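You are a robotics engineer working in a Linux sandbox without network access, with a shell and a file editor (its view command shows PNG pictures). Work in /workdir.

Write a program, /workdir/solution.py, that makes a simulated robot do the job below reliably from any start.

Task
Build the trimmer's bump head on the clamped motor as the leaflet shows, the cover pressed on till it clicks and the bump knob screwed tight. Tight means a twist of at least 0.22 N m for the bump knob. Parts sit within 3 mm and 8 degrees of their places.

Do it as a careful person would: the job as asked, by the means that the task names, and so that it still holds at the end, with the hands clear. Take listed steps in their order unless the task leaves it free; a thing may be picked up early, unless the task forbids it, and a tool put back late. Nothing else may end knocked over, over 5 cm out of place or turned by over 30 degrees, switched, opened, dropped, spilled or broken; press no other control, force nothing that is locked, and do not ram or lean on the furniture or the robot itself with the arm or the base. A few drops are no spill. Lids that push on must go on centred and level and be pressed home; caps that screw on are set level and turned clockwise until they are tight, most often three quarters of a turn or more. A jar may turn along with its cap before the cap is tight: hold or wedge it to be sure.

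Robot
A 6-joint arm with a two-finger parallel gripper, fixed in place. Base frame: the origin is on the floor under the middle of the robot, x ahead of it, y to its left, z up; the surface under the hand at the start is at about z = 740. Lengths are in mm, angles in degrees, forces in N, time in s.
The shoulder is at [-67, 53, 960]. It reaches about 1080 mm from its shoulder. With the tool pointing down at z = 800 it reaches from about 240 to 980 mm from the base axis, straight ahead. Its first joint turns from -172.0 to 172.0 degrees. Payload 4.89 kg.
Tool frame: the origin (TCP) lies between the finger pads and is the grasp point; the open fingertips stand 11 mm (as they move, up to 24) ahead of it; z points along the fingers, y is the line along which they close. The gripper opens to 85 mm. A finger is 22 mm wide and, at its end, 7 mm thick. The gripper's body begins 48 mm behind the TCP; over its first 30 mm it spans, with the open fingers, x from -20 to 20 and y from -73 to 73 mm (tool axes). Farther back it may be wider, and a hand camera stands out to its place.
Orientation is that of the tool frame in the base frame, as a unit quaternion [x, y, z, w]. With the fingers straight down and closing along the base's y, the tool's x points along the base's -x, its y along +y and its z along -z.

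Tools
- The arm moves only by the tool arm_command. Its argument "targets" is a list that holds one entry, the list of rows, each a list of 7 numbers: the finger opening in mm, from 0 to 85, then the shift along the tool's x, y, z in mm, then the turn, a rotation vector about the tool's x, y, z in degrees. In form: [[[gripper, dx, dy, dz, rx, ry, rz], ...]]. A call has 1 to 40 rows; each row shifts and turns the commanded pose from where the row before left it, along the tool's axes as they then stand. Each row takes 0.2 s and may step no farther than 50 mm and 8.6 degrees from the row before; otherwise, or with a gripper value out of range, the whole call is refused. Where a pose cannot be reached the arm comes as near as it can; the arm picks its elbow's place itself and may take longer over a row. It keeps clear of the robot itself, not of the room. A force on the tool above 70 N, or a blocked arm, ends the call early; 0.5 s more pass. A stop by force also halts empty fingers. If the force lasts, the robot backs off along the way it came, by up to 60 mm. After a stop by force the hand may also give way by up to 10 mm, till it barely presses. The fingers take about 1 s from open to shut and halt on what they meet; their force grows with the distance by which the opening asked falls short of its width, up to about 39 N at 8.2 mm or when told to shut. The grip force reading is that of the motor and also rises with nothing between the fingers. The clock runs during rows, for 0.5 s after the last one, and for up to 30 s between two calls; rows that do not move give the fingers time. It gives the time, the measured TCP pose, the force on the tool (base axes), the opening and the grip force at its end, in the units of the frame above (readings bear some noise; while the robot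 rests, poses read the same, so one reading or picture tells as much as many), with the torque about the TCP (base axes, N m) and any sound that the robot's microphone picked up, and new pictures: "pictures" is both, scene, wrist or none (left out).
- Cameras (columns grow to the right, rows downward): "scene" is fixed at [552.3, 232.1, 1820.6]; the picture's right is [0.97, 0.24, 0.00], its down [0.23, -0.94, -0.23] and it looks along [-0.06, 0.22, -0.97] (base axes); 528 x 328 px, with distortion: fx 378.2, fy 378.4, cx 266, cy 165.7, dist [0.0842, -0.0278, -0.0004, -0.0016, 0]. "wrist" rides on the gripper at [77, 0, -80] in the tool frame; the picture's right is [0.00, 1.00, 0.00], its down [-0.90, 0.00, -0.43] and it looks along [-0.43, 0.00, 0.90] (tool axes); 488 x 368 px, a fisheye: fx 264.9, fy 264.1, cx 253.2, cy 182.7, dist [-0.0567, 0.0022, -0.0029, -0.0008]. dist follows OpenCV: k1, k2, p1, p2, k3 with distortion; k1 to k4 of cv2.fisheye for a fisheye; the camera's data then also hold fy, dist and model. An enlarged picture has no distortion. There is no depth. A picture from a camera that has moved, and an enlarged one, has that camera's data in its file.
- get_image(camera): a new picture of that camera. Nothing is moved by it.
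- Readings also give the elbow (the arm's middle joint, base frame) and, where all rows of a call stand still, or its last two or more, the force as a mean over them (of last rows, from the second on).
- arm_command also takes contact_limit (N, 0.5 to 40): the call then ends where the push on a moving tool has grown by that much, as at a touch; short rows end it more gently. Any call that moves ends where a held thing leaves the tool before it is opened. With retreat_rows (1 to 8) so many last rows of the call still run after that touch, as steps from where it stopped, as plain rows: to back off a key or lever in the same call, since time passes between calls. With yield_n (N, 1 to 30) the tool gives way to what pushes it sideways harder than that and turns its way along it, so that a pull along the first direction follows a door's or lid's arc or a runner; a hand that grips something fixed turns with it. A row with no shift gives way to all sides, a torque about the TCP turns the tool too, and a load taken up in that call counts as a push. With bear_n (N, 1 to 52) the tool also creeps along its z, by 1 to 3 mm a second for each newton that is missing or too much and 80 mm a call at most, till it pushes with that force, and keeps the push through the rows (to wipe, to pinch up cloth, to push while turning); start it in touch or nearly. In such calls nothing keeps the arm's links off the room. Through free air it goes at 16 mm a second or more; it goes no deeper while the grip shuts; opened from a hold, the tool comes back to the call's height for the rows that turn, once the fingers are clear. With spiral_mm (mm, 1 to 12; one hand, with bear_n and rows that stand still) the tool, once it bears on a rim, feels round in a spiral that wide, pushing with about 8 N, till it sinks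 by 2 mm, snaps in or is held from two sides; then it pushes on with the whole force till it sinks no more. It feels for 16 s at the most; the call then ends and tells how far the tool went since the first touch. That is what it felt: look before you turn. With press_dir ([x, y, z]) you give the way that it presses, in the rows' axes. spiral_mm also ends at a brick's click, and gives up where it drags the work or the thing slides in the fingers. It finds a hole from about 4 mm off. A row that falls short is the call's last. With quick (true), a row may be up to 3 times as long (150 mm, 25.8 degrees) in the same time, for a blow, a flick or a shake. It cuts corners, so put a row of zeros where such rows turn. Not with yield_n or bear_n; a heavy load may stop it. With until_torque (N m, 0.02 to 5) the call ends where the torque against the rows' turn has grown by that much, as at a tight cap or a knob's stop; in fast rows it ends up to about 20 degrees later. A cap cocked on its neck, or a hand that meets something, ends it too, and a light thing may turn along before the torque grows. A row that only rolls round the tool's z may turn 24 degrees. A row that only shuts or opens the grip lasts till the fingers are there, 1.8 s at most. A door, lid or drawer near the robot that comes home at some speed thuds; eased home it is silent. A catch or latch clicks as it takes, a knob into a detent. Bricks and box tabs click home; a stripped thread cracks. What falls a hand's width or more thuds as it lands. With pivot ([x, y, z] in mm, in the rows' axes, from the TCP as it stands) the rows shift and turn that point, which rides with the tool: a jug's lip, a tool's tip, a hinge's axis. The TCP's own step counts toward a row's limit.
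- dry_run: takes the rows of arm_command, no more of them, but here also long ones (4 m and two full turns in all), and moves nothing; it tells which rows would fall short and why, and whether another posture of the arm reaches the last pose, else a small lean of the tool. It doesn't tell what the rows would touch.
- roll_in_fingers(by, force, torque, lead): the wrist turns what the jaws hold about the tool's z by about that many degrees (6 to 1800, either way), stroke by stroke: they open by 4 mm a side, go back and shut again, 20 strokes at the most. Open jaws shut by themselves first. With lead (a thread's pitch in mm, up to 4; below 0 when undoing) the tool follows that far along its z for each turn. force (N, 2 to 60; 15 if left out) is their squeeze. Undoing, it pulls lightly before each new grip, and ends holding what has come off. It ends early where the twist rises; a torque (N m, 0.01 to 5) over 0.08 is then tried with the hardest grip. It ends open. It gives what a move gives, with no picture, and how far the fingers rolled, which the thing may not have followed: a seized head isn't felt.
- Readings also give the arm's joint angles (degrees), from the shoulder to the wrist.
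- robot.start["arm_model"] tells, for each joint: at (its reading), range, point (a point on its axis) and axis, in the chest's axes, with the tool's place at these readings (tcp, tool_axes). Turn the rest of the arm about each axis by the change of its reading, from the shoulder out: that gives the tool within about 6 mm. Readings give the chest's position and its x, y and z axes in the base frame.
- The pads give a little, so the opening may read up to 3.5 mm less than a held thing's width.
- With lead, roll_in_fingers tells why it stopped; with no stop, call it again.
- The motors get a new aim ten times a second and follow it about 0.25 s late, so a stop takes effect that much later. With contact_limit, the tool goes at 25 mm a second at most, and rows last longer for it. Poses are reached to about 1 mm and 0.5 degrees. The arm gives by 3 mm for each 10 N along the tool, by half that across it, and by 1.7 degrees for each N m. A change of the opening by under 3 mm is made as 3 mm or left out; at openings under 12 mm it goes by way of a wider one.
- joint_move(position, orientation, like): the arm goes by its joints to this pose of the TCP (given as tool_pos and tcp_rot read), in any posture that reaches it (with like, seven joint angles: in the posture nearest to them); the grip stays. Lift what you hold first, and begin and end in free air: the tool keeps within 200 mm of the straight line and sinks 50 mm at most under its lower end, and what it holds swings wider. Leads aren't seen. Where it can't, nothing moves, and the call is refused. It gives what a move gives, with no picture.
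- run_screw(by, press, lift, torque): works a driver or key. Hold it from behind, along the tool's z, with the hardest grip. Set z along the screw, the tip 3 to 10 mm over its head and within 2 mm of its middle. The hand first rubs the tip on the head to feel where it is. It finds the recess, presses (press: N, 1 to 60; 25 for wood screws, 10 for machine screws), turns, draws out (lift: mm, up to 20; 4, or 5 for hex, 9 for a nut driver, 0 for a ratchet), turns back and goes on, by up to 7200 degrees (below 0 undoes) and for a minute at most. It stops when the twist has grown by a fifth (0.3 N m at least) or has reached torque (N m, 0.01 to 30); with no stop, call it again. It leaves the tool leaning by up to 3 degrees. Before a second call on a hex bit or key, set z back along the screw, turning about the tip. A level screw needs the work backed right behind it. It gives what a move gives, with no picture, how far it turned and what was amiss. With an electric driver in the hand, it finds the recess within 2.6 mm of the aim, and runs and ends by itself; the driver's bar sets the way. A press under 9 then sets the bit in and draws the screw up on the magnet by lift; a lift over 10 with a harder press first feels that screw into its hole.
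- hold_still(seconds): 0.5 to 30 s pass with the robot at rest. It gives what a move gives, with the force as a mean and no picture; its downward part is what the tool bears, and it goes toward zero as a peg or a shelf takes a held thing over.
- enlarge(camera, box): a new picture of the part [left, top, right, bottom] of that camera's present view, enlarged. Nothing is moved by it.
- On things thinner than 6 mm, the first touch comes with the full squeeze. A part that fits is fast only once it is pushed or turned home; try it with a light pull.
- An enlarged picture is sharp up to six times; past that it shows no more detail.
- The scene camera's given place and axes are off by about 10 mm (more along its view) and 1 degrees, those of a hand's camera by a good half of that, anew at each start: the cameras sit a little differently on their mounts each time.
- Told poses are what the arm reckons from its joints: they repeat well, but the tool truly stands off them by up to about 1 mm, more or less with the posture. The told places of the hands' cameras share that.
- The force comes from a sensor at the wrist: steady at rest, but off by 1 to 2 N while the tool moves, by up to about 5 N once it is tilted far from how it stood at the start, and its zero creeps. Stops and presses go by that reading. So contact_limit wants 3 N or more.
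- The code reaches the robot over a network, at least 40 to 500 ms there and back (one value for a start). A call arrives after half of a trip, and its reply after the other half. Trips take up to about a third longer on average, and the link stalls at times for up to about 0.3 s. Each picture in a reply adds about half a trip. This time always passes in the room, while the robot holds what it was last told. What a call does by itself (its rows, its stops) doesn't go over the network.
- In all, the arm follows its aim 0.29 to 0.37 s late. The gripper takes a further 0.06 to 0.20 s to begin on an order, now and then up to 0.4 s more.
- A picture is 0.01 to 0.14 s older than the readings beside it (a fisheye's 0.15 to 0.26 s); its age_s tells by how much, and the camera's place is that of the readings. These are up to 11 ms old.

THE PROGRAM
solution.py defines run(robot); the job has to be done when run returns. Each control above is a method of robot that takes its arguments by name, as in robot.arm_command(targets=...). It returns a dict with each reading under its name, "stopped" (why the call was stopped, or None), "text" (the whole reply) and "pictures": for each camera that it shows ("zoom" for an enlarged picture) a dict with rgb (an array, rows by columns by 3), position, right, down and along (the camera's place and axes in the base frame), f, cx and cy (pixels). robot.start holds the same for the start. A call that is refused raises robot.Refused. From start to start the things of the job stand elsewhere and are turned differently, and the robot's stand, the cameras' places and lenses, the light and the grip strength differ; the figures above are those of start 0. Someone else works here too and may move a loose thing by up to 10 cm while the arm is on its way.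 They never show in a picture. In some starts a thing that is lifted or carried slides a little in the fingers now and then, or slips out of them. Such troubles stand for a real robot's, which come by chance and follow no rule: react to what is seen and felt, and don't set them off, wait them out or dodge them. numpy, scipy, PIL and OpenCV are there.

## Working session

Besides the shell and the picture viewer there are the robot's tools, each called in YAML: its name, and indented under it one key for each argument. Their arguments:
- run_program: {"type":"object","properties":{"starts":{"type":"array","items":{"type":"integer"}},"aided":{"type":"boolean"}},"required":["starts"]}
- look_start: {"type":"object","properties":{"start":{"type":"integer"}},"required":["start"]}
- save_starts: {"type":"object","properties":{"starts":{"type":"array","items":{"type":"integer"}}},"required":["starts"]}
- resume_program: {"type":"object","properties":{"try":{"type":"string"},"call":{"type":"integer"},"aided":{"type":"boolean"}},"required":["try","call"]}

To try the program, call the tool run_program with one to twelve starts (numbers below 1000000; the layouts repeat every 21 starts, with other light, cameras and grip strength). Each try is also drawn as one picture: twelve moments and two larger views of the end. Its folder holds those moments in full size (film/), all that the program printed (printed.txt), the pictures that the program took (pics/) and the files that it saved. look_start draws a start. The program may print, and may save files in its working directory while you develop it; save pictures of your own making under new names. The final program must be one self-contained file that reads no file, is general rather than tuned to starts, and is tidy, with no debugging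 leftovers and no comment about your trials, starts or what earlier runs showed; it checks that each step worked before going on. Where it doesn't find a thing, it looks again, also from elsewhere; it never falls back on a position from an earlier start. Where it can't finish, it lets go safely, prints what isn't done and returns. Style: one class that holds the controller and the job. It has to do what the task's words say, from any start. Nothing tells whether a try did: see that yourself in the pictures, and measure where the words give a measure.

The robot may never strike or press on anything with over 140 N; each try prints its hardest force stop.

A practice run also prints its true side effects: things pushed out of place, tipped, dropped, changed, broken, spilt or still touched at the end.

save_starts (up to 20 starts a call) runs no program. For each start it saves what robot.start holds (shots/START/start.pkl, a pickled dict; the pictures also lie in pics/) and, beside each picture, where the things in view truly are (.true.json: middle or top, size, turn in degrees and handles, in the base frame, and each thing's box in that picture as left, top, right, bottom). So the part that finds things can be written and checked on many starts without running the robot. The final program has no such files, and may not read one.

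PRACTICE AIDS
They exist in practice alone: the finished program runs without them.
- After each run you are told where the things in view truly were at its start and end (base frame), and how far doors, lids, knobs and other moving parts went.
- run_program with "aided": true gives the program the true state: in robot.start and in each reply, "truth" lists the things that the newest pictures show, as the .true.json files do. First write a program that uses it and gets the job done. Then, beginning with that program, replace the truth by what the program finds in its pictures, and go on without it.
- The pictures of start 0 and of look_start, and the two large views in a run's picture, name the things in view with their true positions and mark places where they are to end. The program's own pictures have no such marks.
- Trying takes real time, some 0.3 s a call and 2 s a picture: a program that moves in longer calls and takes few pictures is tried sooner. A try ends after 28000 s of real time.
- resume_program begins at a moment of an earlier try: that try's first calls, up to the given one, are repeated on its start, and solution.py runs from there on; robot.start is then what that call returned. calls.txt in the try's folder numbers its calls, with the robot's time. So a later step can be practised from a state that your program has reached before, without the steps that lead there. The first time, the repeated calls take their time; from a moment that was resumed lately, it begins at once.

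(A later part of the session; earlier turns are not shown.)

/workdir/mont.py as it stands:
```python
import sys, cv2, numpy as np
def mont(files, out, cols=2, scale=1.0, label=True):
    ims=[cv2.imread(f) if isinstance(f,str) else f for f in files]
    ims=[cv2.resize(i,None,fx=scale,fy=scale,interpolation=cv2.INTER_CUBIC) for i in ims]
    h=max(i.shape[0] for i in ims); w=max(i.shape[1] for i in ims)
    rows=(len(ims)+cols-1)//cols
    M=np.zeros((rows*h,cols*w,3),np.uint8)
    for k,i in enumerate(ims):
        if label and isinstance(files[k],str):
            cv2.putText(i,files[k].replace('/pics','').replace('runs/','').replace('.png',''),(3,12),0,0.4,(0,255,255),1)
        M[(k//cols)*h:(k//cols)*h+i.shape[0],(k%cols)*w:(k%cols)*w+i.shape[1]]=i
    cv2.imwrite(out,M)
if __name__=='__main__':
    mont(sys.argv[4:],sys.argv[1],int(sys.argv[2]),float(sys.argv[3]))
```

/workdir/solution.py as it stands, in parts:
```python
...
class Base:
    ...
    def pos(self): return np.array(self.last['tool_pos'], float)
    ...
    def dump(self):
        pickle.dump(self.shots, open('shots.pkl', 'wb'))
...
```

View /workdir/v/a.png

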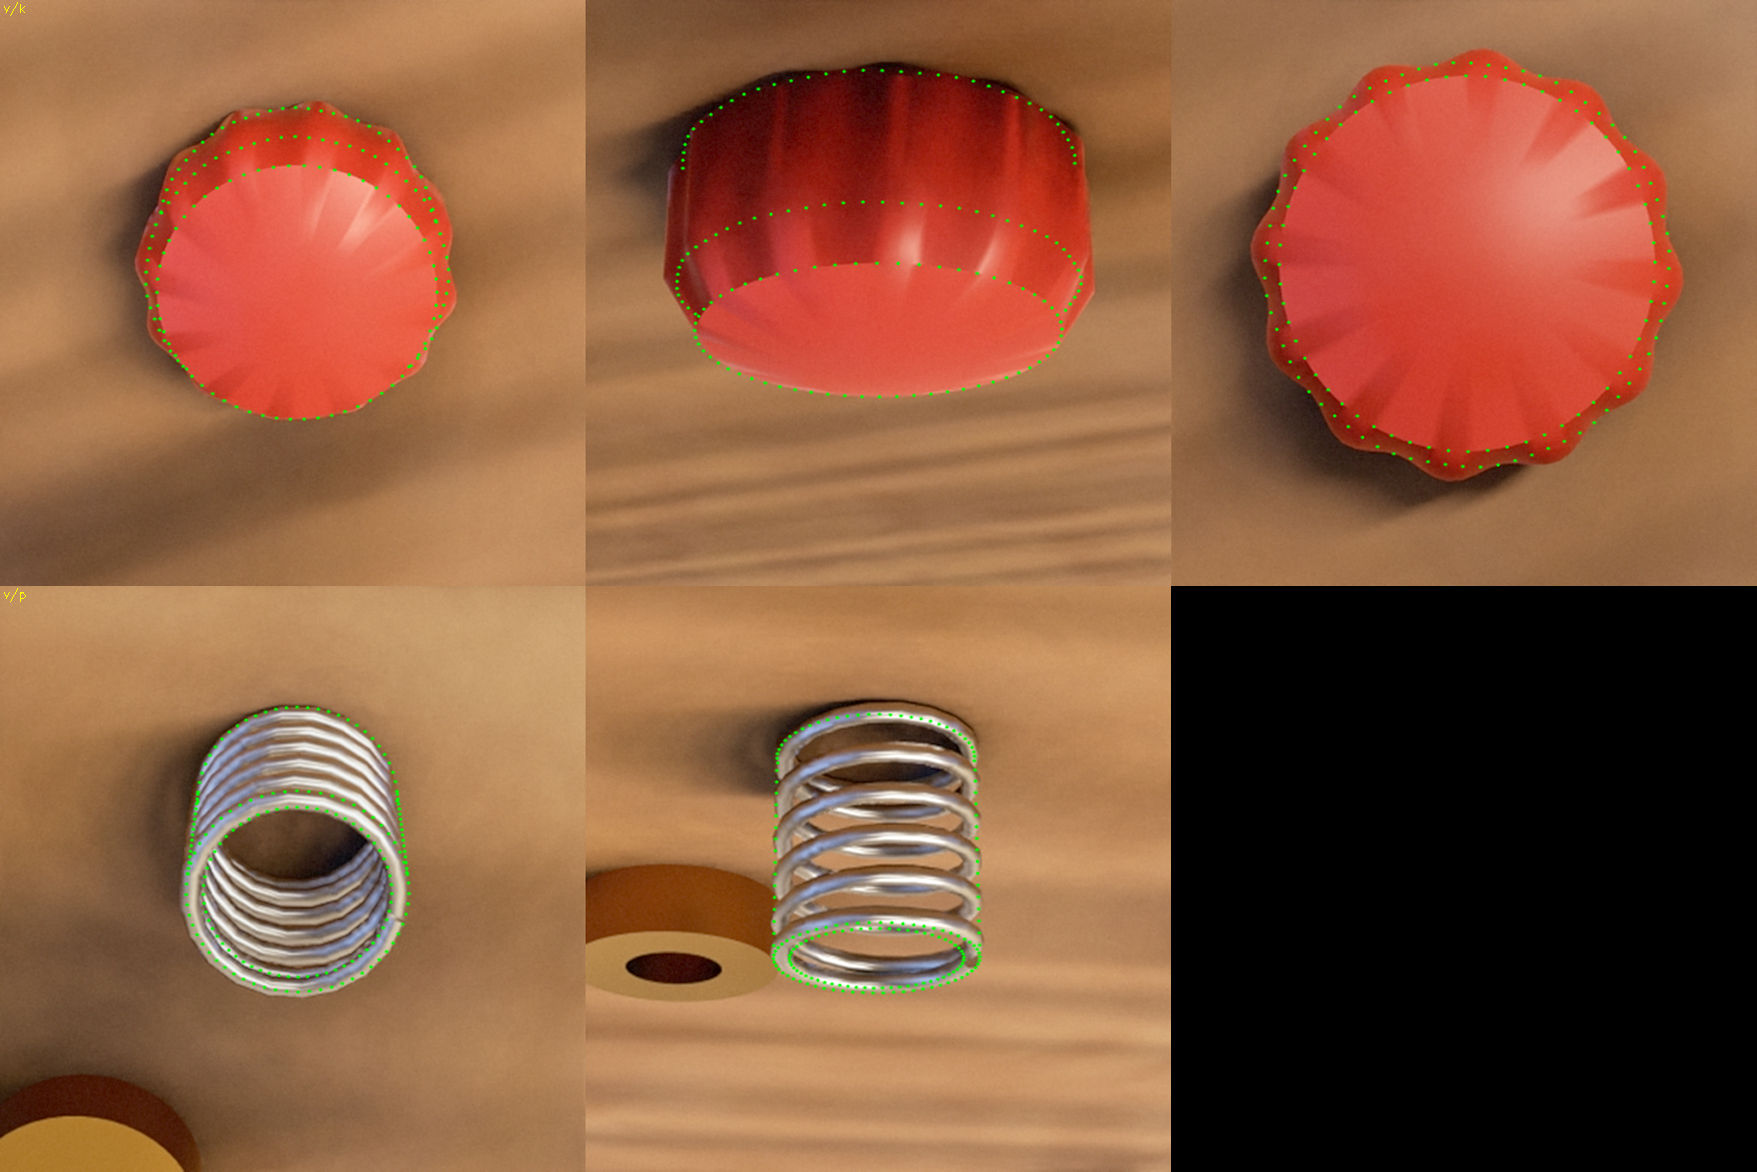

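```bash
cd /workdir; cat > dev/core.py <<'EOF'
import cv2
import numpy as np
from scipy.optimize import least_squares
from scipy.spatial.transform import Rotation

TABLE = 740.0
FINGER_REACH = ([0, 15, 25, 35, 45, 55, 70, 85], [24.3, 24.3, 24.0, 23.0, 21.8, 20.2, 16.3, 11.0])


class Core:
    def __init__(self, robot):
        self.robot = robot
        self.state = robot.start
        self.opening = 85.0
        self.mount = np.eye(4)
        self.shapes = self.make_shapes()
        if 'wrist' in robot.start.get('pictures', {}):
            self.fisheye = {k: v for k, v in robot.start['pictures']['wrist'].items() if k != 'rgb'}
            self.lens = self.inv(self.tool) @ self.camera_frame(self.fisheye)

    # ---- frames
    @staticmethod
    def frame(pos=(0, 0, 0), turn=(0, 0, 0)):
        T = np.eye(4)
        T[:3, :3] = Rotation.from_rotvec(np.radians(np.array(turn, float))).as_matrix()
        T[:3, 3] = pos
        return T

    inv = staticmethod(np.linalg.inv)

    @staticmethod
    def apply(T, points):
        return np.asarray(points, float) @ T[:3, :3].T + T[:3, 3]

    @staticmethod
    def turn_of(T):
        return np.degrees(Rotation.from_matrix(T[:3, :3]).as_rotvec())

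    @staticmethod
    def wrap(angle, period=360.0):
        return (angle + period / 2) % period - period / 2

    @staticmethod
    def yaw_of(T):
        return np.degrees(np.arctan2(T[1, 0], T[0, 0]))

    @staticmethod
    def heading(T):
        return np.degrees(np.arctan2(-T[0, 1], T[1, 1]))

    @staticmethod
    def bearing(pos):
        return np.degrees(np.arctan2(pos[1], pos[0]))

    def upright(self, pos, heading):
        return self.frame(pos, (0, 0, heading)) @ self.frame(turn=(0, 180, 0))

    @property
    def tool(self):
        T = self.frame(self.state['tool_pos'])
        T[:3, :3] = Rotation.from_quat(self.state['tcp_rot']).as_matrix()
        return T

    @staticmethod
    def reach(gap):
        return float(np.interp(gap, *FINGER_REACH))

    # ---- motion
    def send(self, rows, **options):
        rows = [[self.opening] + [float(v) for v in row] for row in rows]
        for first in range(0, len(rows), 40):
            self.state = self.robot.arm_command(targets=[rows[first:first + 40]], **options)
            if self.state['stopped']:
                break
        return self.state['stopped']

    def move(self, goal, step=40.0, **options):
        start = self.tool
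        ends = [self.bearing(T[:3, 3]) for T in (start, goal)]
        spin = (self.wrap(self.heading(goal) - ends[1]) - self.wrap(self.heading(start) - ends[0])
                + self.wrap(ends[1] - ends[0]))
        lean = self.turn_of(self.inv(self.frame(turn=(0, 0, spin)) @ start) @ goal)
        shift = goal[:3, 3] - start[:3, 3]
        count = int(max(np.linalg.norm(shift) / step, (abs(spin) + np.linalg.norm(lean)) / 8.4)) + 1
        path = []
        for share in np.linspace(0, 1, count + 1):
            T = self.frame(turn=(0, 0, share * spin)) @ start @ self.frame(turn=share * lean)
            T[:3, 3] = start[:3, 3] + share * shift
            path.append(T)
        steps = [self.inv(a) @ b for a, b in zip(path, path[1:])]
        return self.send([[*s[:3, 3], *self.turn_of(s)] for s in steps], **options)

    def shift(self, offset, step=40.0, **options):
        return self.move(self.frame(offset) @ self.tool, step, **options)

    def settle(self, goal, tolerance=0.25):
        for attempt in range(7):
            self.move(self.frame((0, 0, 1.2 * (attempt % 2))) @ goal)
            off = (self.tool - goal)[:2, 3]
            if np.hypot(*off) < tolerance + 0.03 * attempt:
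                break

    def jaws(self, opening):
        self.opening = float(opening)
        self.send([[0] * 6])
        return self.state['finger_gap']

    def rest(self, seconds=0.5):
        self.state = self.robot.hold_still(seconds=seconds)
        return np.array(self.state['contact_force'])

    # ---- pictures
    @staticmethod
    def camera_frame(picture):
        T = np.eye(4)
        axes = np.array([picture['right'], picture['down'], picture['along']]).T
        T[:3, :3] = Rotation.from_matrix(axes).as_matrix()
        T[:3, 3] = picture['position']
        return T

    def make_view(self, picture, on_hand):
        image = cv2.GaussianBlur(np.asarray(picture['rgb'], np.float32), (0, 0), 0.7)
        return dict(image=image, told=self.camera_frame(picture), on_hand=on_hand, f=picture['f'],
                    centre=np.array([picture['cx'], picture['cy']]), tool=self.tool, gap=self.state['finger_gap'])

    def camera(self, view):
        return view['told'] @ self.mount if view['on_hand'] else view['told']

    def project(self, view, points, camera=None):
        q = self.apply(self.inv(self.camera(view) if camera is None else camera), points)
        return view['centre'] + view['f'] * q[..., :2] / np.maximum(q[..., 2:], 1.0)

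    def close_up(self, point, radius):
        lens = self.fisheye
        q = self.apply(self.inv(self.tool @ self.lens @ self.mount), point)
        angle = np.arctan2(np.hypot(*q[:2]), q[2])
        pixel = (lens['cx'], lens['cy']) + lens['f'] * angle * (1 + lens['dist'][0] * angle ** 2) * q[:2] / (np.hypot(*q[:2]) + 1e-9)
        half = np.clip(lens['f'] * np.arctan(radius / np.linalg.norm(q)), 40, 180)
        pixel = np.clip(pixel, half, np.array([488, 368]) - half)
        box = [int(round(v)) for v in (*(pixel - half), *(pixel + half))]
        return self.make_view(self.robot.enlarge(camera='wrist', box=box)['pictures']['zoom'], True)

    def look_pose(self, point, heading, distance, lean=0.0):
        T = self.upright((0, 0, 0), heading) @ self.frame(turn=(0, lean, 0))
        T[:3, 3] = np.asarray(point) - self.apply(T @ self.lens, (0, 0, distance))
        return T

    # ---- shapes
    @staticmethod
    def arc(radius, z, count, start=0.0, stop=360.0):
        t = np.radians(start + (stop - start) * (np.arange(count) + 0.5) / count)
        return np.c_[radius * np.cos(t), radius * np.sin(t), 0 * t + z, -np.sin(t), np.cos(t), 0 * t]

    @staticmethod
    def line(a, b, count):
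        a, b = np.array(a, float), np.array(b, float)
        share = (np.arange(count)[:, None] + 1) / (count + 1)
        return np.c_[a + share * (b - a), np.tile((b - a) / np.linalg.norm(b - a), (count, 1))]

    @staticmethod
    def mirrored(*edges):
        edges = np.vstack(edges)
        return np.vstack([edges * np.tile((x, y, 1), 2) for x in (1, -1) for y in (1, -1)])

    def make_shapes(self):
        arc, line, mirrored = self.arc, self.line, self.mirrored

        def rectangle(x, y, z, count):
            return mirrored(line((0, y, z), (x, y, z), count), line((x, 0, z), (x, y, z), count))

        def shape(top, other=(), limbs=(), tubes=(), boxes=(), period=0):
            return dict(top=np.vstack(top), edges=np.vstack([*top, *other]), limbs=limbs, tubes=tubes, boxes=boxes, period=period)

        return dict(
            motor=shape([rectangle(69.7, 49.6, 4.1, 18)],
                        [rectangle(7, 5.25, 57.2, 3), arc(4.97, 95.1, 20), arc(3.96, 115.3, 24), arc(2.96, 117, 20)],
                        limbs=[(4.97, 60, 94, 14), (3.92, 97, 114, 8)],
                        tubes=[(-1, 37, 0, 43), (-1, 30, 0, 49), (-1, 4.97, 0, 95.1), (-1, 3.92, 0, 115.3), (-1, 2.96, 0, 117)],
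                        boxes=[(-7, 7, -5.25, 5.25, 0, 57.2), (-14, 14, 0, 150, 12, 42)], period=180),
            housing=shape([mirrored(arc(47.5, 36, 16, 19, 90), arc(44, 36, 16, 19, 90),
                                    line((43.6, 6.2, 36), (47, 6.2, 36), 3), line((47, 6.2, 36), (47, 13, 36), 4)),
                           arc(12.5, 9, 28), rectangle(7.45, 5.7, 9, 4)],
                          [arc(47.5, 0, 48), mirrored(line((47, 6.2, 12), (47, 6.2, 36), 6), line((43.6, 6.2, 12), (43.6, 6.2, 36), 6))],
                          tubes=[(-1, 47.5, 0, 3), (-1, 12.5, 0, 9), (44, 47.5, 0, 36)], period=180),
            eyelet=shape([mirrored(line((6, 0, 16.5), (6, 8.5, 16.5), 7), line((2.5, 8.5, 16.5), (6, 8.5, 16.5), 4),
                                   line((2.5, 5.4, 16.5), (2.5, 8.5, 16.5), 3), line((0, 5.4, 16.5), (2.5, 5.4, 16.5), 2))],
                         [mirrored(line((6, 8.5, 0), (6, 8.5, 16.5), 8), line((2.5, 8.5, 0), (2.5, 8.5, 16.5), 8),
                                   line((6, 0, 0), (6, 8.5, 0), 3), line((2.5, 8.5, 0), (6, 8.5, 0), 3))],
                         boxes=[(-6, -2.5, -8.5, 8.5, 0, 16.5), (2.5, 6, -8.5, 8.5, 0, 16.5), (-3, 3, -5.4, 5.4, 0, 16.5)], period=180),
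            spring=shape([arc(9.6, 21.5, 40), arc(8, 21.5, 40)], [arc(9.6, 0.8, 40)], limbs=[(9.6, 1, 21, 12)], tubes=[(8, 9.6, 0, 21.5)]),
            collar=shape([arc(12, 8, 48), arc(5.5, 8, 32)], [arc(12, 0, 48), arc(5.5, 0, 32)], tubes=[(5.5, 12, 0, 8)]),
            spool=shape([arc(38, 21.8, 72), arc(19, 45.3, 48), arc(5.5, 46, 24)], [arc(38, 0, 72)], limbs=[(19, 22, 45, 10)],
                        tubes=[(5.5, 38, 0, 21.8), (5.5, 19, 0, 45.3)]),
            cover=shape([arc(52.6, 6.6, 72), arc(24, 19, 48), arc(20.4, 19, 48)], [arc(52.6, 0.4, 72), arc(24, 8.2, 48)],
                        tubes=[(20.4, 52.6, 0, 6.6), (20.4, 24, 0, 19)]),
            knob=shape([arc(20, 21, 72)], [arc(22.3, 0, 48)], tubes=[(-1, 20, 0, 21), (-1, 22.3, 0, 15)]),
        )

    @staticmethod
    def hidden(shape, points, eye):
        rays = eye - points
        rays /= np.linalg.norm(rays, axis=1, keepdims=True)
        along = np.r_[np.arange(0.6, 10, 0.8), np.arange(10, 120, 1.6)]
        x, y, z = np.moveaxis(points[:, None] + rays[:, None] * along[:, None], 2, 0)
        r, skin = np.hypot(x, y), 0.12
        hit = np.zeros(r.shape, bool)
        for r0, r1, z0, z1 in shape['tubes']:
            hit |= (r > r0 + skin) & (r < r1 - skin) & (z > z0 + skin) & (z < z1 - skin)
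        for x0, x1, y0, y1, z0, z1 in shape['boxes']:
            hit |= (x > x0 + skin) & (x < x1 - skin) & (y > y0 + skin) & (y < y1 - skin) & (z > z0 + skin) & (z < z1 - skin)
        return hit.any(axis=1)

    def fingers(self, gap):
        tip, inner = self.reach(gap), gap / 2
        boxes = [(-12, 12, inner, inner + 8.5, tip - 40, tip + 0.5), (-14, 14, inner + 2, inner + 35, -60, tip - 30)]
        return dict(tubes=(), boxes=boxes + [(a, b, -d, -c, e, f) for a, b, c, d, e, f in boxes])

    def seen_edges(self, view, kind, pose, others=()):
        shape, eye = self.shapes[kind], self.camera(view)[:3, 3]
        x, y, _ = self.apply(self.inv(pose), eye)
        edges = [shape['edges']]
        for radius, low, high, count in shape['limbs']:
            for side in (-1, 1):
                angle = np.arctan2(y, x) + side * np.arccos(min(1.0, radius / (np.hypot(x, y) + 1e-9)))
                foot = radius * np.cos(angle), radius * np.sin(angle)
                edges.append(self.line((*foot, low), (*foot, high), count))
        edges = np.vstack(edges)
        points = self.apply(pose, edges[:, :3])
        pixels = self.project(view, points)
        edges = edges[((pixels > 4) & (pixels < np.array(view['image'].shape[1::-1]) - 5)).all(axis=1)]
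        blockers = [(shape, pose)] + [(self.shapes[name], T) for name, T in others]
        if view['on_hand']:
            blockers.append((self.fingers(view['gap']), view['tool']))
        for body, T in blockers:
            into = self.inv(T)
            edges = edges[~self.hidden(body, self.apply(into @ pose, edges[:, :3]), self.apply(into, eye))]
        return edges

    def match_edges(self, view, edges, pose, span):
        pixels = self.project(view, self.apply(pose, edges[:, :3]))
        tangent = self.project(view, self.apply(pose, edges[:, :3] + 0.1 * edges[:, 3:])) - pixels
        tangent /= np.linalg.norm(tangent, axis=1, keepdims=True) + 1e-9
        normal = np.c_[-tangent[:, 1], tangent[:, 0]]
        across = np.arange(-span - 2, span + 2.01, 0.5)
        profile = 0
        for along in (-3, -1.5, 0, 1.5, 3):
            grid = ((pixels + along * tangent)[:, None] + across[:, None] * normal[:, None]).astype(np.float32)
            profile = profile + cv2.remap(view['image'], grid, None, cv2.INTER_LINEAR, borderMode=cv2.BORDER_REPLICATE) / 5
        slope = np.linalg.norm(profile[:, 4:] - profile[:, :-4], axis=2) / 2
        left, middle, right, across = slope[:, :-2], slope[:, 1:-1], slope[:, 2:], across[3:-3]
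        merit = np.sqrt(middle) * (middle >= left) * (middle > right) * np.exp(-(across / span) ** 2)
        best = np.arange(len(merit)), merit.argmax(axis=1)
        a, b, c = left[best], middle[best], right[best]
        offset = across[best[1]] + 0.25 * np.clip((a - c) / np.minimum(a - 2 * b + c, -1e-6), -2, 2)
        weight = np.clip((b - 1) / 6, 0, 1) * (merit[best] > 0)
        return pixels + offset[:, None] * normal, normal, weight

    def fit(self, views, kind, pose, spread, spans=(8, 5, 3, 2), others=(), mount_spread=(0,) * 6):
        sigma = np.array([*spread, *mount_spread], float)
        free, mount = sigma > 0, self.mount
        values = np.zeros(free.sum())

        def unpack(values):
            v = np.zeros(12)
            v[free] = values
            return pose @ self.frame(v[:3], v[3:6]), mount @ self.frame(v[6:9], v[9:])

        def misses(values):
            T, self.mount = unpack(values)
            return np.concatenate([((self.project(view, self.apply(T, edges[:, :3])) - found) * normal).sum(axis=1)
                                   for view, edges, found, normal, _ in matches])

        for span in spans:
            T, self.mount = unpack(values)
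            seen = [(view, self.seen_edges(view, kind, T, others)) for view in views]
            matches = [(view, edges, *self.match_edges(view, edges, T, span)) for view, edges in seen if len(edges)]
            if not matches:
                return pose, 0.0
            weight = np.concatenate([m[4] for m in matches])
            scale = max(0.5, span / 5)
            for _ in range(4):
                miss = misses(values)
                slopes = np.array([misses(values + 0.01 * e) - miss for e in np.eye(len(values))]).T / 0.01
                w = weight / (scale ** 2 + miss ** 2) / 4
                prior = 1 / sigma[free] ** 2
                values = values - np.linalg.solve(slopes.T * w @ slopes + np.diag(prior), slopes.T @ (w * miss) + prior * values)
        quality = np.mean((weight > 0.1) * (np.abs(misses(values)) < 1.3))
        return unpack(values)[0], float(quality)
EOF
cat > dev/dbg.py <<'EOF'

import pickle, os
class Dev(Core):
    n = 0
    def log(self, *a):
        s = self.state
        print('%6.1f' % s['time_s'], *a, '| pos', s['tool_pos'], 'F', s['contact_force'], 'T', s['torque'], 'gap', s['finger_gap'], s['finger_force'], {k: v for k, v in s.items() if 'sound' in k or 'hear' in k}, s['stopped'] or '')
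    def show(self, view, kind, pose, others=(), tag=''):
        im = (255 * (view['image'][..., ::-1] / 255) ** 0.75).astype(np.uint8).copy()
        e = self.seen_edges(view, kind, pose, others)
        for p in self.project(view, self.apply(pose, e[:, :3])):
            cv2.circle(im, tuple(int(v * 16) for v in p), 12, (0, 255, 0), -1, cv2.LINE_AA, 4)
        self.n += 1
        cv2.imwrite('fit_%03d_%s_%s.jpg' % (self.n, kind, tag), im)
        pickle.dump(dict(view=dict(view, image=view['image'].round().astype(np.uint8)), kind=kind, pose=pose, mount=self.mount, others=others), open('fit_%03d_%s_%s.pkl' % (self.n, kind, tag), 'wb'))
    def fmt(self, T):
        return np.round(T[:3, 3], 2), np.round(self.turn_of(T), 2)
EOF
cat > dev/e4.py <<'EOF'

def run(robot):
    b = Dev(robot)
    F = b.frame
    b.mount = F((0.12, 4.3, 1.13), (0.442, -0.149, 0.251))
    M = F((654.7, 442.2, 739.6), (0, 0, -45.1))
    T = {}
    for t in robot.start['truth']: T.setdefault(t['name'].split()[-1], []).append(F((*t['centre'][:2], 739.6), (0, 0, t['yaw'])))
    def locate(kind, P, heading, rad, h):
        p = P[:3, 3] + [0, 0, h]
        L = b.look_pose(p, heading, 175)
        b.move(F((0, 0, 925 - b.tool[2, 3])) @ b.tool)
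        b.move(F((0, 0, 925 - L[2, 3])) @ L); b.move(L)
        v = b.close_up(p, rad)
        P2, q = b.fit([v], kind, P, (3, 3, 0, 0, 0, 3 if b.shapes[kind]['period'] else 0), spans=(12, 8, 5, 3, 2))
        b.show(v, kind, P2, tag='table'); print(kind, 'at', b.fmt(P2), q)
        return P2
    def pick(kind, P, G, wide, rad, h):
        b.jaws(wide)
        b.move(F((0, 0, 45)) @ G); b.settle(F((0, 0, 25)) @ G); b.shift((0, 0, G[2, 3] - b.tool[2, 3]), step=5, contact_limit=6); b.log('down')
        b.jaws(0); b.log('shut')
        H = b.inv(b.tool) @ P
        b.shift((0, 0, 30), step=10); b.log('lift')
        v = b.close_up(b.apply(b.tool @ H, (0, 0, h)), rad)
        P2, q = b.fit([v], kind, b.tool @ H, (1, 1, 0.5, 1, 1, 2 if b.shapes[kind]['period'] else 0))
        b.show(v, kind, P2, tag='hand'); print(kind, 'in hand moved', b.fmt(b.inv(b.tool @ H) @ P2), q)
        H = b.inv(b.tool) @ P2
        b.shift((0, 0, 930 - b.tool[2, 3]))
        return H
    def lower(H, depth, step=2.0, limit=8):
        s = b.shift((0, 0, -depth), step=step, contact_limit=limit); b.log('lowered', b.fmt(b.inv(M) @ b.tool @ H))
        return s
    # housing
    P = locate('housing', T['housing'][0], 101, 58, 20)
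    G = P @ b.upright((0, 45.1, 36 - 13 + 24.3), 0)
    H = pick('housing', P, G, 20, 58, 20)
    for k in (0, 180):
        goal = M @ F((0, 0, 122), (0, 0, k)) @ b.inv(H)
        if abs(b.wrap(b.heading(goal) - 34)) < 90: break
    b.move(F((0, 0, 930 - goal[2, 3])) @ goal); b.settle(goal); b.log('over')
    v = b.close_up(b.apply(b.tool @ H, (0, 0, 20)), 58); b.show(v, 'housing', b.tool @ H)
    lower(H, 80)
    print(b.state['text'])
    b.rest(); b.log('rest')
    b.shift((0, 0, -3), step=0.5, contact_limit=12); b.log('push', b.fmt(b.inv(M) @ b.tool @ H))
    robot.get_image(camera='wrist')
    P = b.tool @ H
    b.jaws(14); b.log('open'); b.shift((0, 0, 60), step=10); b.log('up')
    b.jaws(60)
    b.move(b.look_pose(P[:3, 3] + [0, 0, 20], 45, 210))
    v = b.close_up(P[:3, 3] + [0, 0, 20], 58)
    P, q = b.fit([v], 'housing', P, (1, 1, 2, 1, 1, 3), others=[('motor', M)]); b.show(v, 'housing', P, [('motor', M)], 'seated'); print('housing seated', b.fmt(b.inv(M) @ P), q)
    HP = P
    for i, side in enumerate((1, -1)):
        E = T['eyelet'][i]
        hd = 45 + b.wrap(b.yaw_of(E) + 90 - 45, 180)
        P = locate('eyelet', E, hd, 16, 8)
        G = b.upright(P[:3, 3] + [0, 0, 7 + 24.3], 45 + b.wrap(b.yaw_of(P) + 90 - 45, 180))
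        H = pick('eyelet', P, G, 24, 16, 8)
        for k in (0, 180):
            goal = HP @ F((side * 45.3, 0, 40), (0, 0, k)) @ b.inv(H)
            if abs(b.wrap(b.heading(goal) - 34)) < 90: break
        b.move(F((0, 0, 930 - goal[2, 3])) @ goal); b.settle(goal); b.log('over')
        v = b.close_up(b.apply(b.tool @ H, (0, 0, 4)), 20); b.show(v, 'eyelet', b.tool @ H)
        lower(H, 32, 1.5, 6)
        print(b.state['text'])
        b.close_up(b.apply(b.tool @ H, (0, 0, 8)), 50)
        b.shift((0, 0, -3), step=0.5, contact_limit=12); b.log('push', b.fmt(b.inv(M) @ b.tool @ H))
        b.jaws(17); b.log('open'); b.shift((0, 0, 60), step=10); b.log('up')
    b.jaws(60)
    b.move(b.look_pose(HP[:3, 3] + [0, 0, 20], 45, 210))
    b.close_up(HP[:3, 3] + [0, 0, 20], 58)
    b.state = robot.get_image(camera='scene'); print(b.state['truth'])
    pickle.dump(dict(HP=HP, M=M, lens=b.lens, fisheye=b.fisheye), open('state.pkl', 'wb'))
EOF
cat dev/core.py dev/dbg.py dev/e4.py > solution.py
```

```text
(no output)
```

run_program:
  starts: [0]
  aided: true

```text
start 0: the program ran to its end; ended at 134 s after 77 calls; force stops 0; side effects: none; picture: runs/006_start0/film.png
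truly, at the start (base frame, mm): spool housing middle [518.0, 340.0, 758.0], turned 101.0 degrees; line eyelet middle [601.0, 570.0, 748.0], turned -22.0 degrees; line eyelet middle [600.0, 731.0, 748.0], turned -60.0 degrees; coil spring middle [512.0, 564.0, 751.0], turned -55.0 degrees; thrust collar middle [557.0, 581.0, 744.0], turned 113.0 degrees; wound spool middle [889.0, 241.0, 763.0], turned 128.0 degrees; housing cover middle [468.0, 658.0, 749.0], turned -74.0 degrees; bump knob middle [718.0, 309.0, 753.0], turned 120.0 degrees
truly, at the end (base frame, mm): spool housing middle [655.0, 442.0, 808.0], turned -45.0 degrees; line eyelet middle [686.0, 410.0, 810.0], turned -45.0 degrees; line eyelet middle [623.0, 475.0, 810.0], turned -45.0 degrees; coil spring middle [512.0, 564.0, 751.0], turned -55.0 degrees; thrust collar middle [557.0, 581.0, 744.0], turned 113.0 degrees; wound spool middle [889.0, 241.0, 763.0], turned 128.0 degrees; housing cover middle [468.0, 658.0, 749.0], turned -74.0 degrees; bump knob middle [718.0, 309.0, 753.0], turned 120.0 degrees; leaflet middle [800.0, 733.0, 873.0], turned -45.0 degrees
.6, 800.5] F [0.0, -0.1, 0.4] T [0.0, 0.0, -0.01] gap 12.0 39.1 {} 
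eyelet in hand moved (array([ 0.25, -0.3 , -0.09]), array([-0.55, -1.17, -0.48])) 0.6551724137931034
 116.1 over | pos [622.4, 474.2, 862.0] F [0.5, 0.7, 0.3] T [-0.11, 0.09, 0.0] gap 12.0 38.8 {} 
 121.9 lowered (array([-47.  ,   0.85,  59.82]), array([-0.17, -0.21, -0.45])) | pos [622.0, 475.2, 830.3] F [-1.7, 0.7, 3.6] T [-0.01, -0.09, 0.0] gap 12.0 38.9 {} 
time_s: 121.9
tool_pos: [622.0, 475.2, 830.3]
tcp_rot: [-0.381, 0.925, 0.008, 0.0]
contact_force: [-1.7, 0.7, 3.6]
torque: [-0.01, -0.09, 0.0]
finger_gap: 12.0
finger_force: 38.9
joint angles: [29.4, 42.4, 0.0, 78.5, 121.0, 89.0, -15.4]
elbow: [306.1, 147.2, 1274.0]
joints allow a turn about the tool's z of: [190.0, -160.0]
chest position: [-0.0, -0.1, 960.0]
chest axes: [[1.0, 0.0, 0.0001], [0.0, 1.0, 0.0], [-0.0001, 0.0, 1.0]]
 124.8 push (array([-47.02,   1.18,  59.21]), array([-0.22, -0.31, -0.56])) | pos [622.2, 475.5, 829.7] F [-2.1, -0.3, 6.9] T [-0.1, -0.13, -0.04] gap 12.0 39.0 {} 
 126.5 open | pos [622.3, 475.4, 830.0] F [-0.3, -0.3, 1.0] T [0.03, -0.03, 0.01] gap 16.8 0.2 {} 
 129.9 up | pos [622.2, 474.6, 885.4] F [0.3, 0.2, 0.8] T [-0.05, 0.05, -0.01] gap 16.8 0.0 {} 
[{'name': 'spool housing', 'centre': [655.0, 442.0, 808.0], 'size': [94.0, 96.0, 36.0], 'yaw': -45.0, 'tilt': 0, 'foot_top_z': [790.0, 826.0]}, {'name': 'line eyelet', 'centre': [686.0, 410.0, 810.0], 'size': [12.0, 17.0, 17.0], 'yaw': -45.0, 'tilt': 0, 'foot_top_z': [802.0, 819.0]}, {'name': 'line eyelet', 'centre': [623.0, 475.0, 810.0], 'size': [12.0, 17.0, 17.0], 'yaw': -45.0, 'tilt': 0, 'foot_top_z': [802.0, 819.0]}, {'name': 'coil spring', 'centre': [512.0, 564.0, 751.0], 'size': [19.0, 20.0, 22.0], 'yaw': -55.0, 'tilt': 0, 'foot_top_z': [740.0, 762.0]}, {'name': 'thrust collar', 'centre': [557.0, 581.0, 744.0], 'size': [23.0, 23.0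, 8.0], 'yaw': 113.0, 'tilt': 0, 'foot_top_z': [740.0, 748.0]}, {'name': 'wound spool', 'centre': [889.0, 241.0, 763.0], 'size': [73.0, 73.0, 46.0], 'yaw': 128.0, 'tilt': 0, 'foot_top_z': [740.0, 786.0]}, {'name': 'housing cover', 'centre': [468.0, 658.0, 749.0], 'size': [104.0, 104.0, 19.0], 'yaw': -74.0, 'tilt': 0, 'foot_top_z': [740.0, 759.0]}, {'name': 'bump knob', 'centre': [718.0, 309.0, 753.0], 'size': [45.0, 45.0, 25.0], 'yaw': 120.0, 'tilt': 0, 'foot_top_z': [740.0, 765.0]}, {'name': 'leaflet', 'centre': [800.0, 733.0, 873.0], 'size': [420.0, 193.0, 265.0], 'yaw': -45.0, 'tilt': 0, 'foot_top_z': [740.0, 1005.0]}]
```

```bash
cd /workdir; cat runs/006*/printed.txt | grep -v -e '^chest' -e '^elbow' -e '^joint' -e '^tcp_rot' | cut -c1-260; python3 mont.py v/a.png 4 0.95 runs/006*/fit*.jpg $(ls runs/006*/pics/*zoom.png | tail -1)
```

```text
housing at (array([519.17, 339.86, 739.6 ]), array([  0.  ,   0.  , 101.32])) 0.9488188976377953
  15.1 down | pos [474.9, 331.0, 787.3] F [0.2, 0.7, 0.2] T [-0.11, 0.04, 0.01] gap 19.6 0.0 {} 
  16.8 shut | pos [474.9, 331.0, 787.4] F [-0.5, 0.8, 0.2] T [-0.1, -0.06, 0.01] gap 5.2 37.3 {} 
  18.5 lift | pos [474.6, 330.9, 817.3] F [0.9, 0.4, -0.9] T [-0.07, 0.17, -0.01] gap 5.2 37.2 {} 
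housing in hand moved (array([-0.03, -0.87, -0.51]), array([ 0.05, -0.02, -0.28])) 0.9748743718592965
  27.5 over | pos [687.3, 474.7, 910.8] F [0.2, 0.8, 0.0] T [-0.1, 0.01, 0.0] gap 5.2 36.8 {} 
  37.0 lowered (array([-0.45, -0.63, 49.17]), array([-0.29,  0.11, -0.38])) | pos [686.9, 474.6, 836.8] F [0.0, -0.7, 1.0] T [0.03, 0.02, 0.01] gap 5.2 37.2 {} stopped in row 40: the force on the tool changed by as much as was asked; the commanded pose now lie
time_s: 37.0
tool_pos: [686.9, 474.6, 836.8]
contact_force: [0.0, -0.7, 1.0]
torque: [0.03, 0.02, 0.01]
finger_gap: 5.2
finger_force: 37.2
stopped in row 40: the force on the tool changed by as much as was asked; the commanded pose now lies on the row's line, as far along as the tool got
  38.3 rest | pos [686.8, 474.5, 836.9] F [-0.1, -1.3, 0.7] T [0.07, 0.04, 0.01] gap 5.2 36.8 {} 
  40.7 push (array([-0.41, -0.72, 49.26]), array([-0.4 ,  0.07, -0.38])) | pos [686.9, 474.6, 836.8] F [-0.3, -0.7, 6.3] T [-0.05, 0.15, 0.01] gap 5.2 37.0 {} 
  43.0 open | pos [686.9, 474.6, 836.8] F [0.2, -0.4, 0.3] T [0.05, 0.03, -0.01] gap 14.0 0.1 {} 
  45.4 up | pos [686.8, 475.2, 893.9] F [0.2, -0.2, -0.3] T [0.01, 0.04, -0.02] gap 14.0 0.1 {} 
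housing seated (array([-0.68,  0.45, 49.8 ]), array([ 0.09,  0.02, -0.51])) 0.983739837398374
eyelet at (array([602.12, 570.22, 739.6 ]), array([  0.  ,   0.  , -22.24])) 0.8454545454545455
  62.2 down | pos [602.2, 570.1, 771.0] F [0.5, 0.2, 0.6] T [-0.05, 0.08, 0.03] gap 23.9 0.0 {} 
  64.0 shut | pos [602.1, 570.1, 770.9] F [0.8, 0.1, 0.4] T [-0.02, 0.12, 0.02] gap 12.0 38.6 {} 
  65.8 lift | pos [602.2, 569.9, 800.6] F [0.1, 0.2, 0.1] T [-0.03, 0.03, -0.01] gap 12.0 39.0 {} 
eyelet in hand moved (array([0.3 , 0.12, 0.14]), array([-0.22, -1.51, -1.21])) 0.5876288659793815
  72.5 over | pos [686.5, 409.7, 861.6] F [0.4, -0.2, 0.7] T [0.03, 0.07, -0.01] gap 12.0 38.7 {} 
  78.7 lowered (array([4.513e+01, 1.000e-02, 6.034e+01]), array([-0.28, -0.26, -0.74])) | pos [686.7, 409.8, 831.1] F [0.3, -0.3, 1.9] T [-0.06, -0.04, -0.01] gap 12.0 39.1 {} stopped in row 22: the force on the tool changed by as much as was asked; the comman
time_s: 78.7
tool_pos: [686.7, 409.8, 831.1]
contact_force: [0.3, -0.3, 1.9]
torque: [-0.06, -0.04, -0.01]
finger_gap: 12.0
finger_force: 39.1
stopped in row 22: the force on the tool changed by as much as was asked; the commanded pose now lies on the row's line, as far along as the tool got
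  81.5 push (array([45.23,  0.1 , 60.04]), array([-0.11, -0.45, -0.74])) | pos [686.7, 409.8, 830.8] F [2.9, -2.6, 5.8] T [-0.08, 0.0, 0.0] gap 12.0 38.7 {} 
  83.4 open | pos [686.7, 409.7, 830.9] F [0.1, 0.5, 1.0] T [-0.08, 0.02, 0.0] gap 16.8 0.0 {} 
  85.8 up | pos [685.7, 410.5, 888.9] F [-0.2, 0.3, 0.5] T [-0.04, -0.02, -0.01] gap 16.8 0.1 {} 
eyelet at (array([600.27, 730.95, 739.6 ]), array([  0.  ,   0.  , -59.93])) 0.8272727272727273
 104.3 down | pos [599.7, 730.3, 770.2] F [0.1, 0.0, 0.4] T [-0.01, 0.02, 0.01] gap 23.7 0.1 {} 
 106.1 shut | pos [599.7, 730.3, 770.4] F [0.3, 0.4, 0.8] T [-0.07, 0.04, 0.01] gap 12.0 38.5 {} 
 107.8 lift | pos [599.8, 730.6, 800.5] F [0.0, -0.1, 0.4] T [0.0, 0.0, -0.01] gap 12.0 39.1 {} 
eyelet in hand moved (array([ 0.25, -0.3 , -0.09]), array([-0.55, -1.17, -0.48])) 0.6551724137931034
 116.1 over | pos [622.4, 474.2, 862.0] F [0.5, 0.7, 0.3] T [-0.11, 0.09, 0.0] gap 12.0 38.8 {} 
 121.9 lowered (array([-47.  ,   0.85,  59.82]), array([-0.17, -0.21, -0.45])) | pos [622.0, 475.2, 830.3] F [-1.7, 0.7, 3.6] T [-0.01, -0.09, 0.0] gap 12.0 38.9 {} 
time_s: 121.9
tool_pos: [622.0, 475.2, 830.3]
contact_force: [-1.7, 0.7, 3.6]
torque: [-0.01, -0.09, 0.0]
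finger_gap: 12.0
finger_force: 38.9
 124.8 push (array([-47.02,   1.18,  59.21]), array([-0.22, -0.31, -0.56])) | pos [622.2, 475.5, 829.7] F [-2.1, -0.3, 6.9] T [-0.1, -0.13, -0.04] gap 12.0 39.0 {} 
 126.5 open | pos [622.3, 475.4, 830.0] F [-0.3, -0.3, 1.0] T [0.03, -0.03, 0.01] gap 16.8 0.2 {} 
 129.9 up | pos [622.2, 474.6, 885.4] F [0.3, 0.2, 0.8] T [-0.05, 0.05, -0.01] gap 16.8 0.0 {} 
[{'name': 'spool housing', 'centre': [655.0, 442.0, 808.0], 'size': [94.0, 96.0, 36.0], 'yaw': -45.0, 'tilt': 0, 'foot_top_z': [790.0, 826.0]}, {'name': 'line eyelet', 'centre': [686.0, 410.0, 810.0], 'size': [12.0, 17.0, 17.0], 'yaw': -45.0, 'tilt': 0, 'foot_
```

View /workdir/v/a.png

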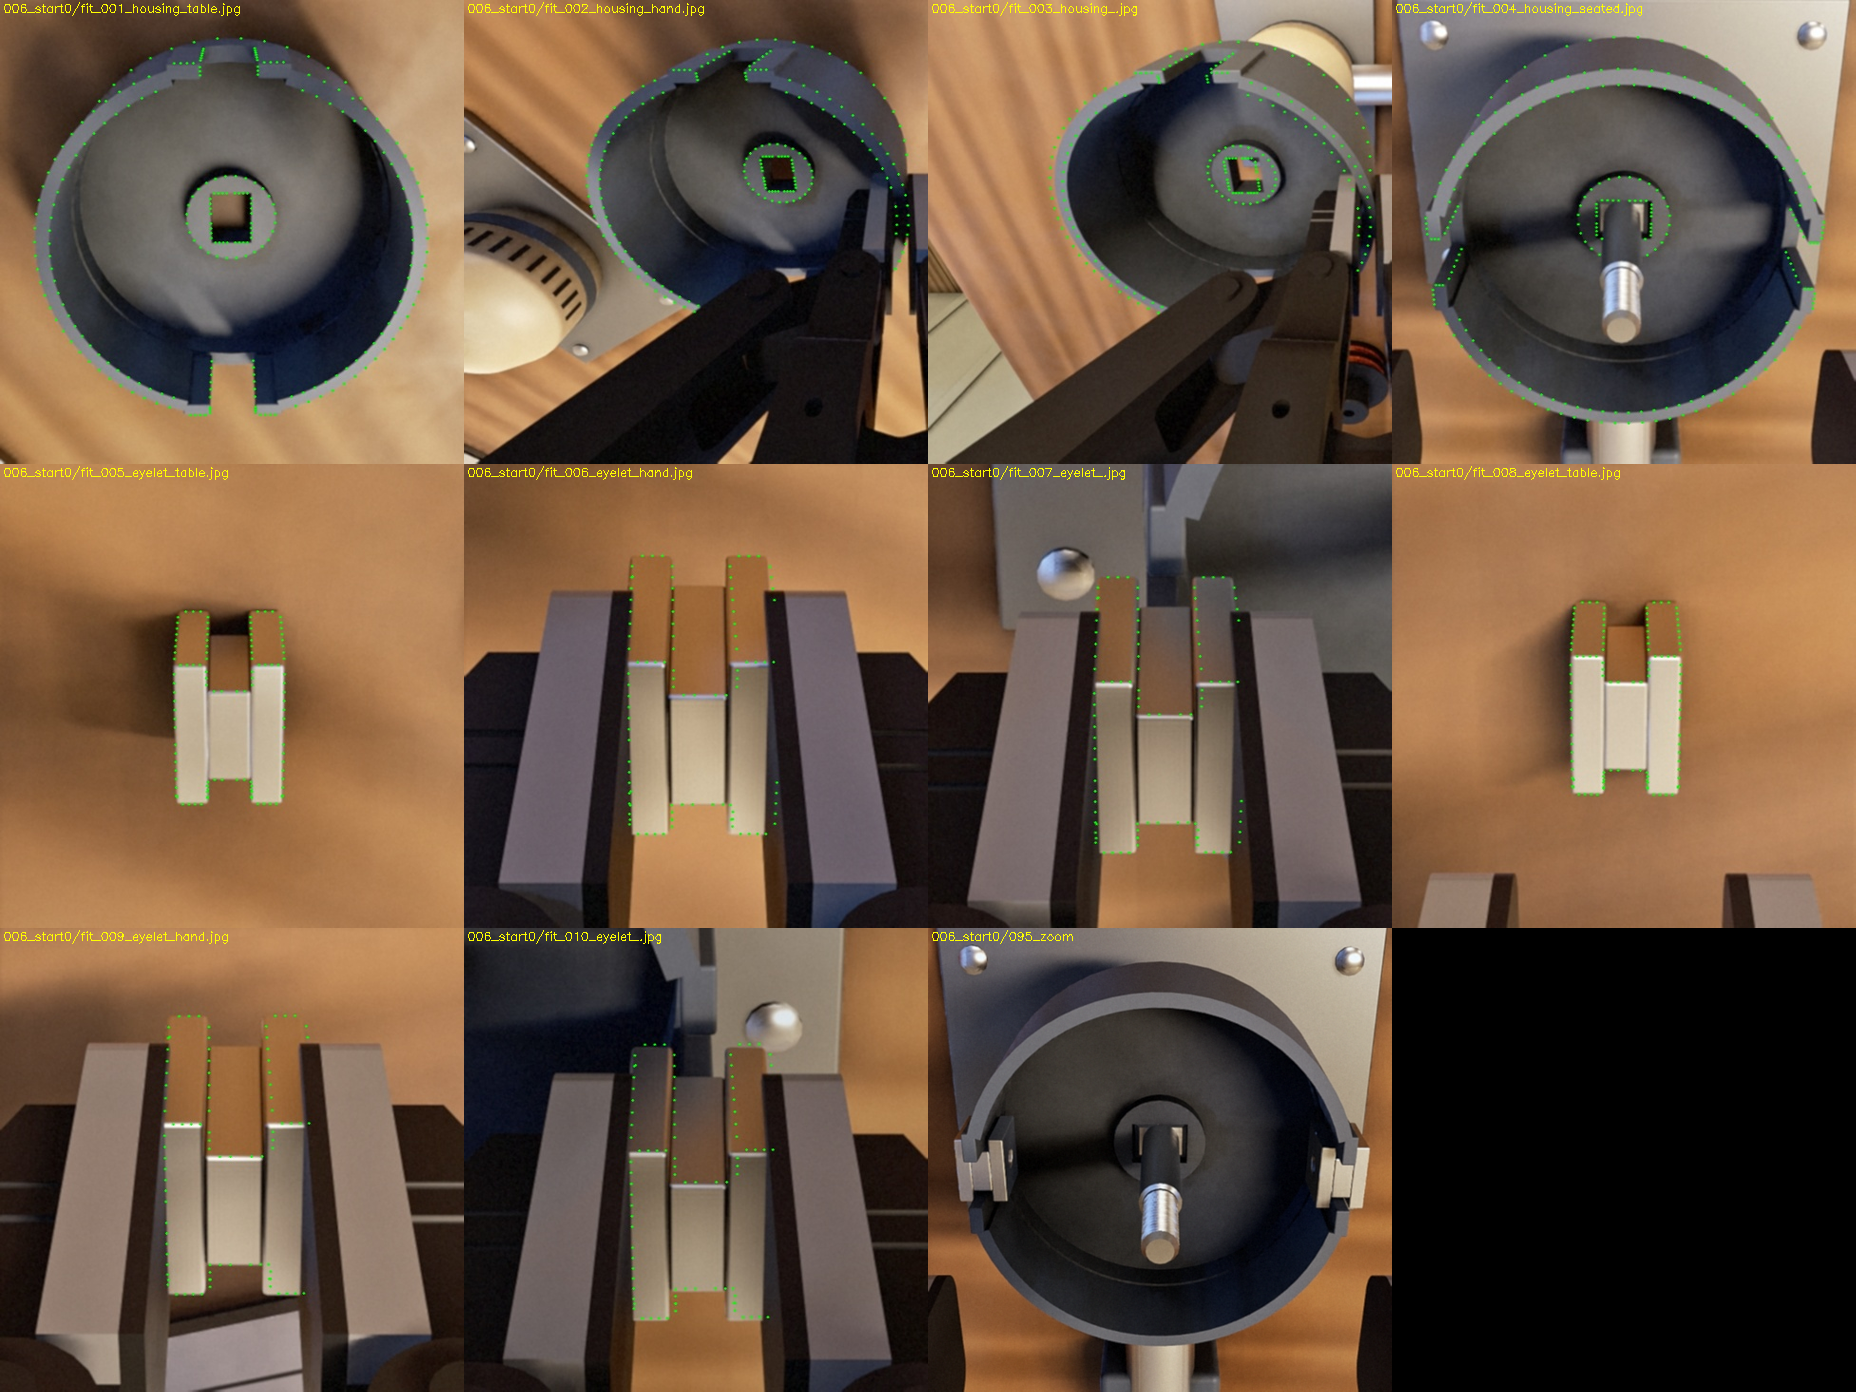

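```bash
cd /workdir; tail -3 runs/006*/calls.txt; python3 - <<'EOF'
s=open('dev/e4.py').read()
head=s[:s.index('    # housing')]
head=head.replace("    M = F(","    st = pickle.load(open('/workdir/runs/006_start0/state.pkl', 'rb')); b.lens = st['lens']; b.fisheye = st['fisheye']; b.opening = 60.\n    M = F(")
body='''
    for kind, rad, h, tipz, width, wide, top, depth in (('spring', 18, 11, 8, 19, 32, 122, 70), ('collar', 18, 4, 1.5, 24, 36, 122, 50), ('spool', 48, 25, 27, 38, 52, 122, 70), ('cover', 60, 10, 9.5, 48, 62, 122, 50), ('knob', 32, 12, 4, 45, 58, 122, 30)):
        E = T[kind][0]
        P = locate(kind, E, 40, rad, h)
        G = b.upright(P[:3, 3] + [0, 0, tipz + b.reach(width)], 40)
        H = pick(kind, P, G, wide, rad, h)
        goal = b.upright((0, 0, 0), 45 + (90 if kind in ('spring', 'collar') else 0) * 0)
        goal[:3, 3] = b.apply(M, (0, 0, top)) - b.apply(goal, H[:3, 3])
        b.move(F((0, 0, 935 - goal[2, 3])) @ goal); b.settle(goal); b.log('over')
        v = b.close_up(b.apply(b.tool @ H, (0, 0, h)), rad + 8); b.show(v, kind, b.tool @ H)
        lower(H, depth, 2.0, 6)
        b.close_up(b.apply(b.tool @ H, (0, 0, h)), 60)
        if kind == 'knob': break
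        if kind == 'cover':
            for i in range(8):
                b.shift((0, 0, -1.5), step=0.5); b.log('push', b.fmt(b.inv(M) @ b.tool @ H)); 
                extra = [l for l in b.state['text'].split('\\n') if not l.startswith(('time', 'tool', 'tcp', 'contact', 'torque', 'finger', 'joint', 'elbow', 'chest'))]
                print(extra, list(b.state.keys()) if extra else '')
                if extra or b.state['contact_force'][2] > 38: break
            b.shift((0, 0, 0.3 * b.state['contact_force'][2]), step=2); b.log('unload')
        else:
            b.shift((0, 0, -3), step=0.5, contact_limit=12); b.log('push', b.fmt(b.inv(M) @ b.tool @ H))
        b.jaws(width + 8); b.log('open'); b.shift((0, 0, 60), step=10); b.log('up')
        b.jaws(60)
        b.move(b.look_pose(M[:3, 3] + [0, 0, 90], 45, 200))
        b.close_up(M[:3, 3] + [0, 0, 90], 58)
        print([t for t in robot.get_image(camera='wrist')['truth'] if kind in t['name']])
    pickle.dump(dict(H=H, M=M, lens=b.lens, fisheye=b.fisheye), open('state.pkl', 'wb'))
'''
open('dev/e5.py','w').write(head+body)
EOF
cat dev/core.py dev/dbg.py dev/e5.py > solution.py
```

```text
75 133.0 s arm_command
76 133.3 s enlarge
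77 133.7 s get_image
```

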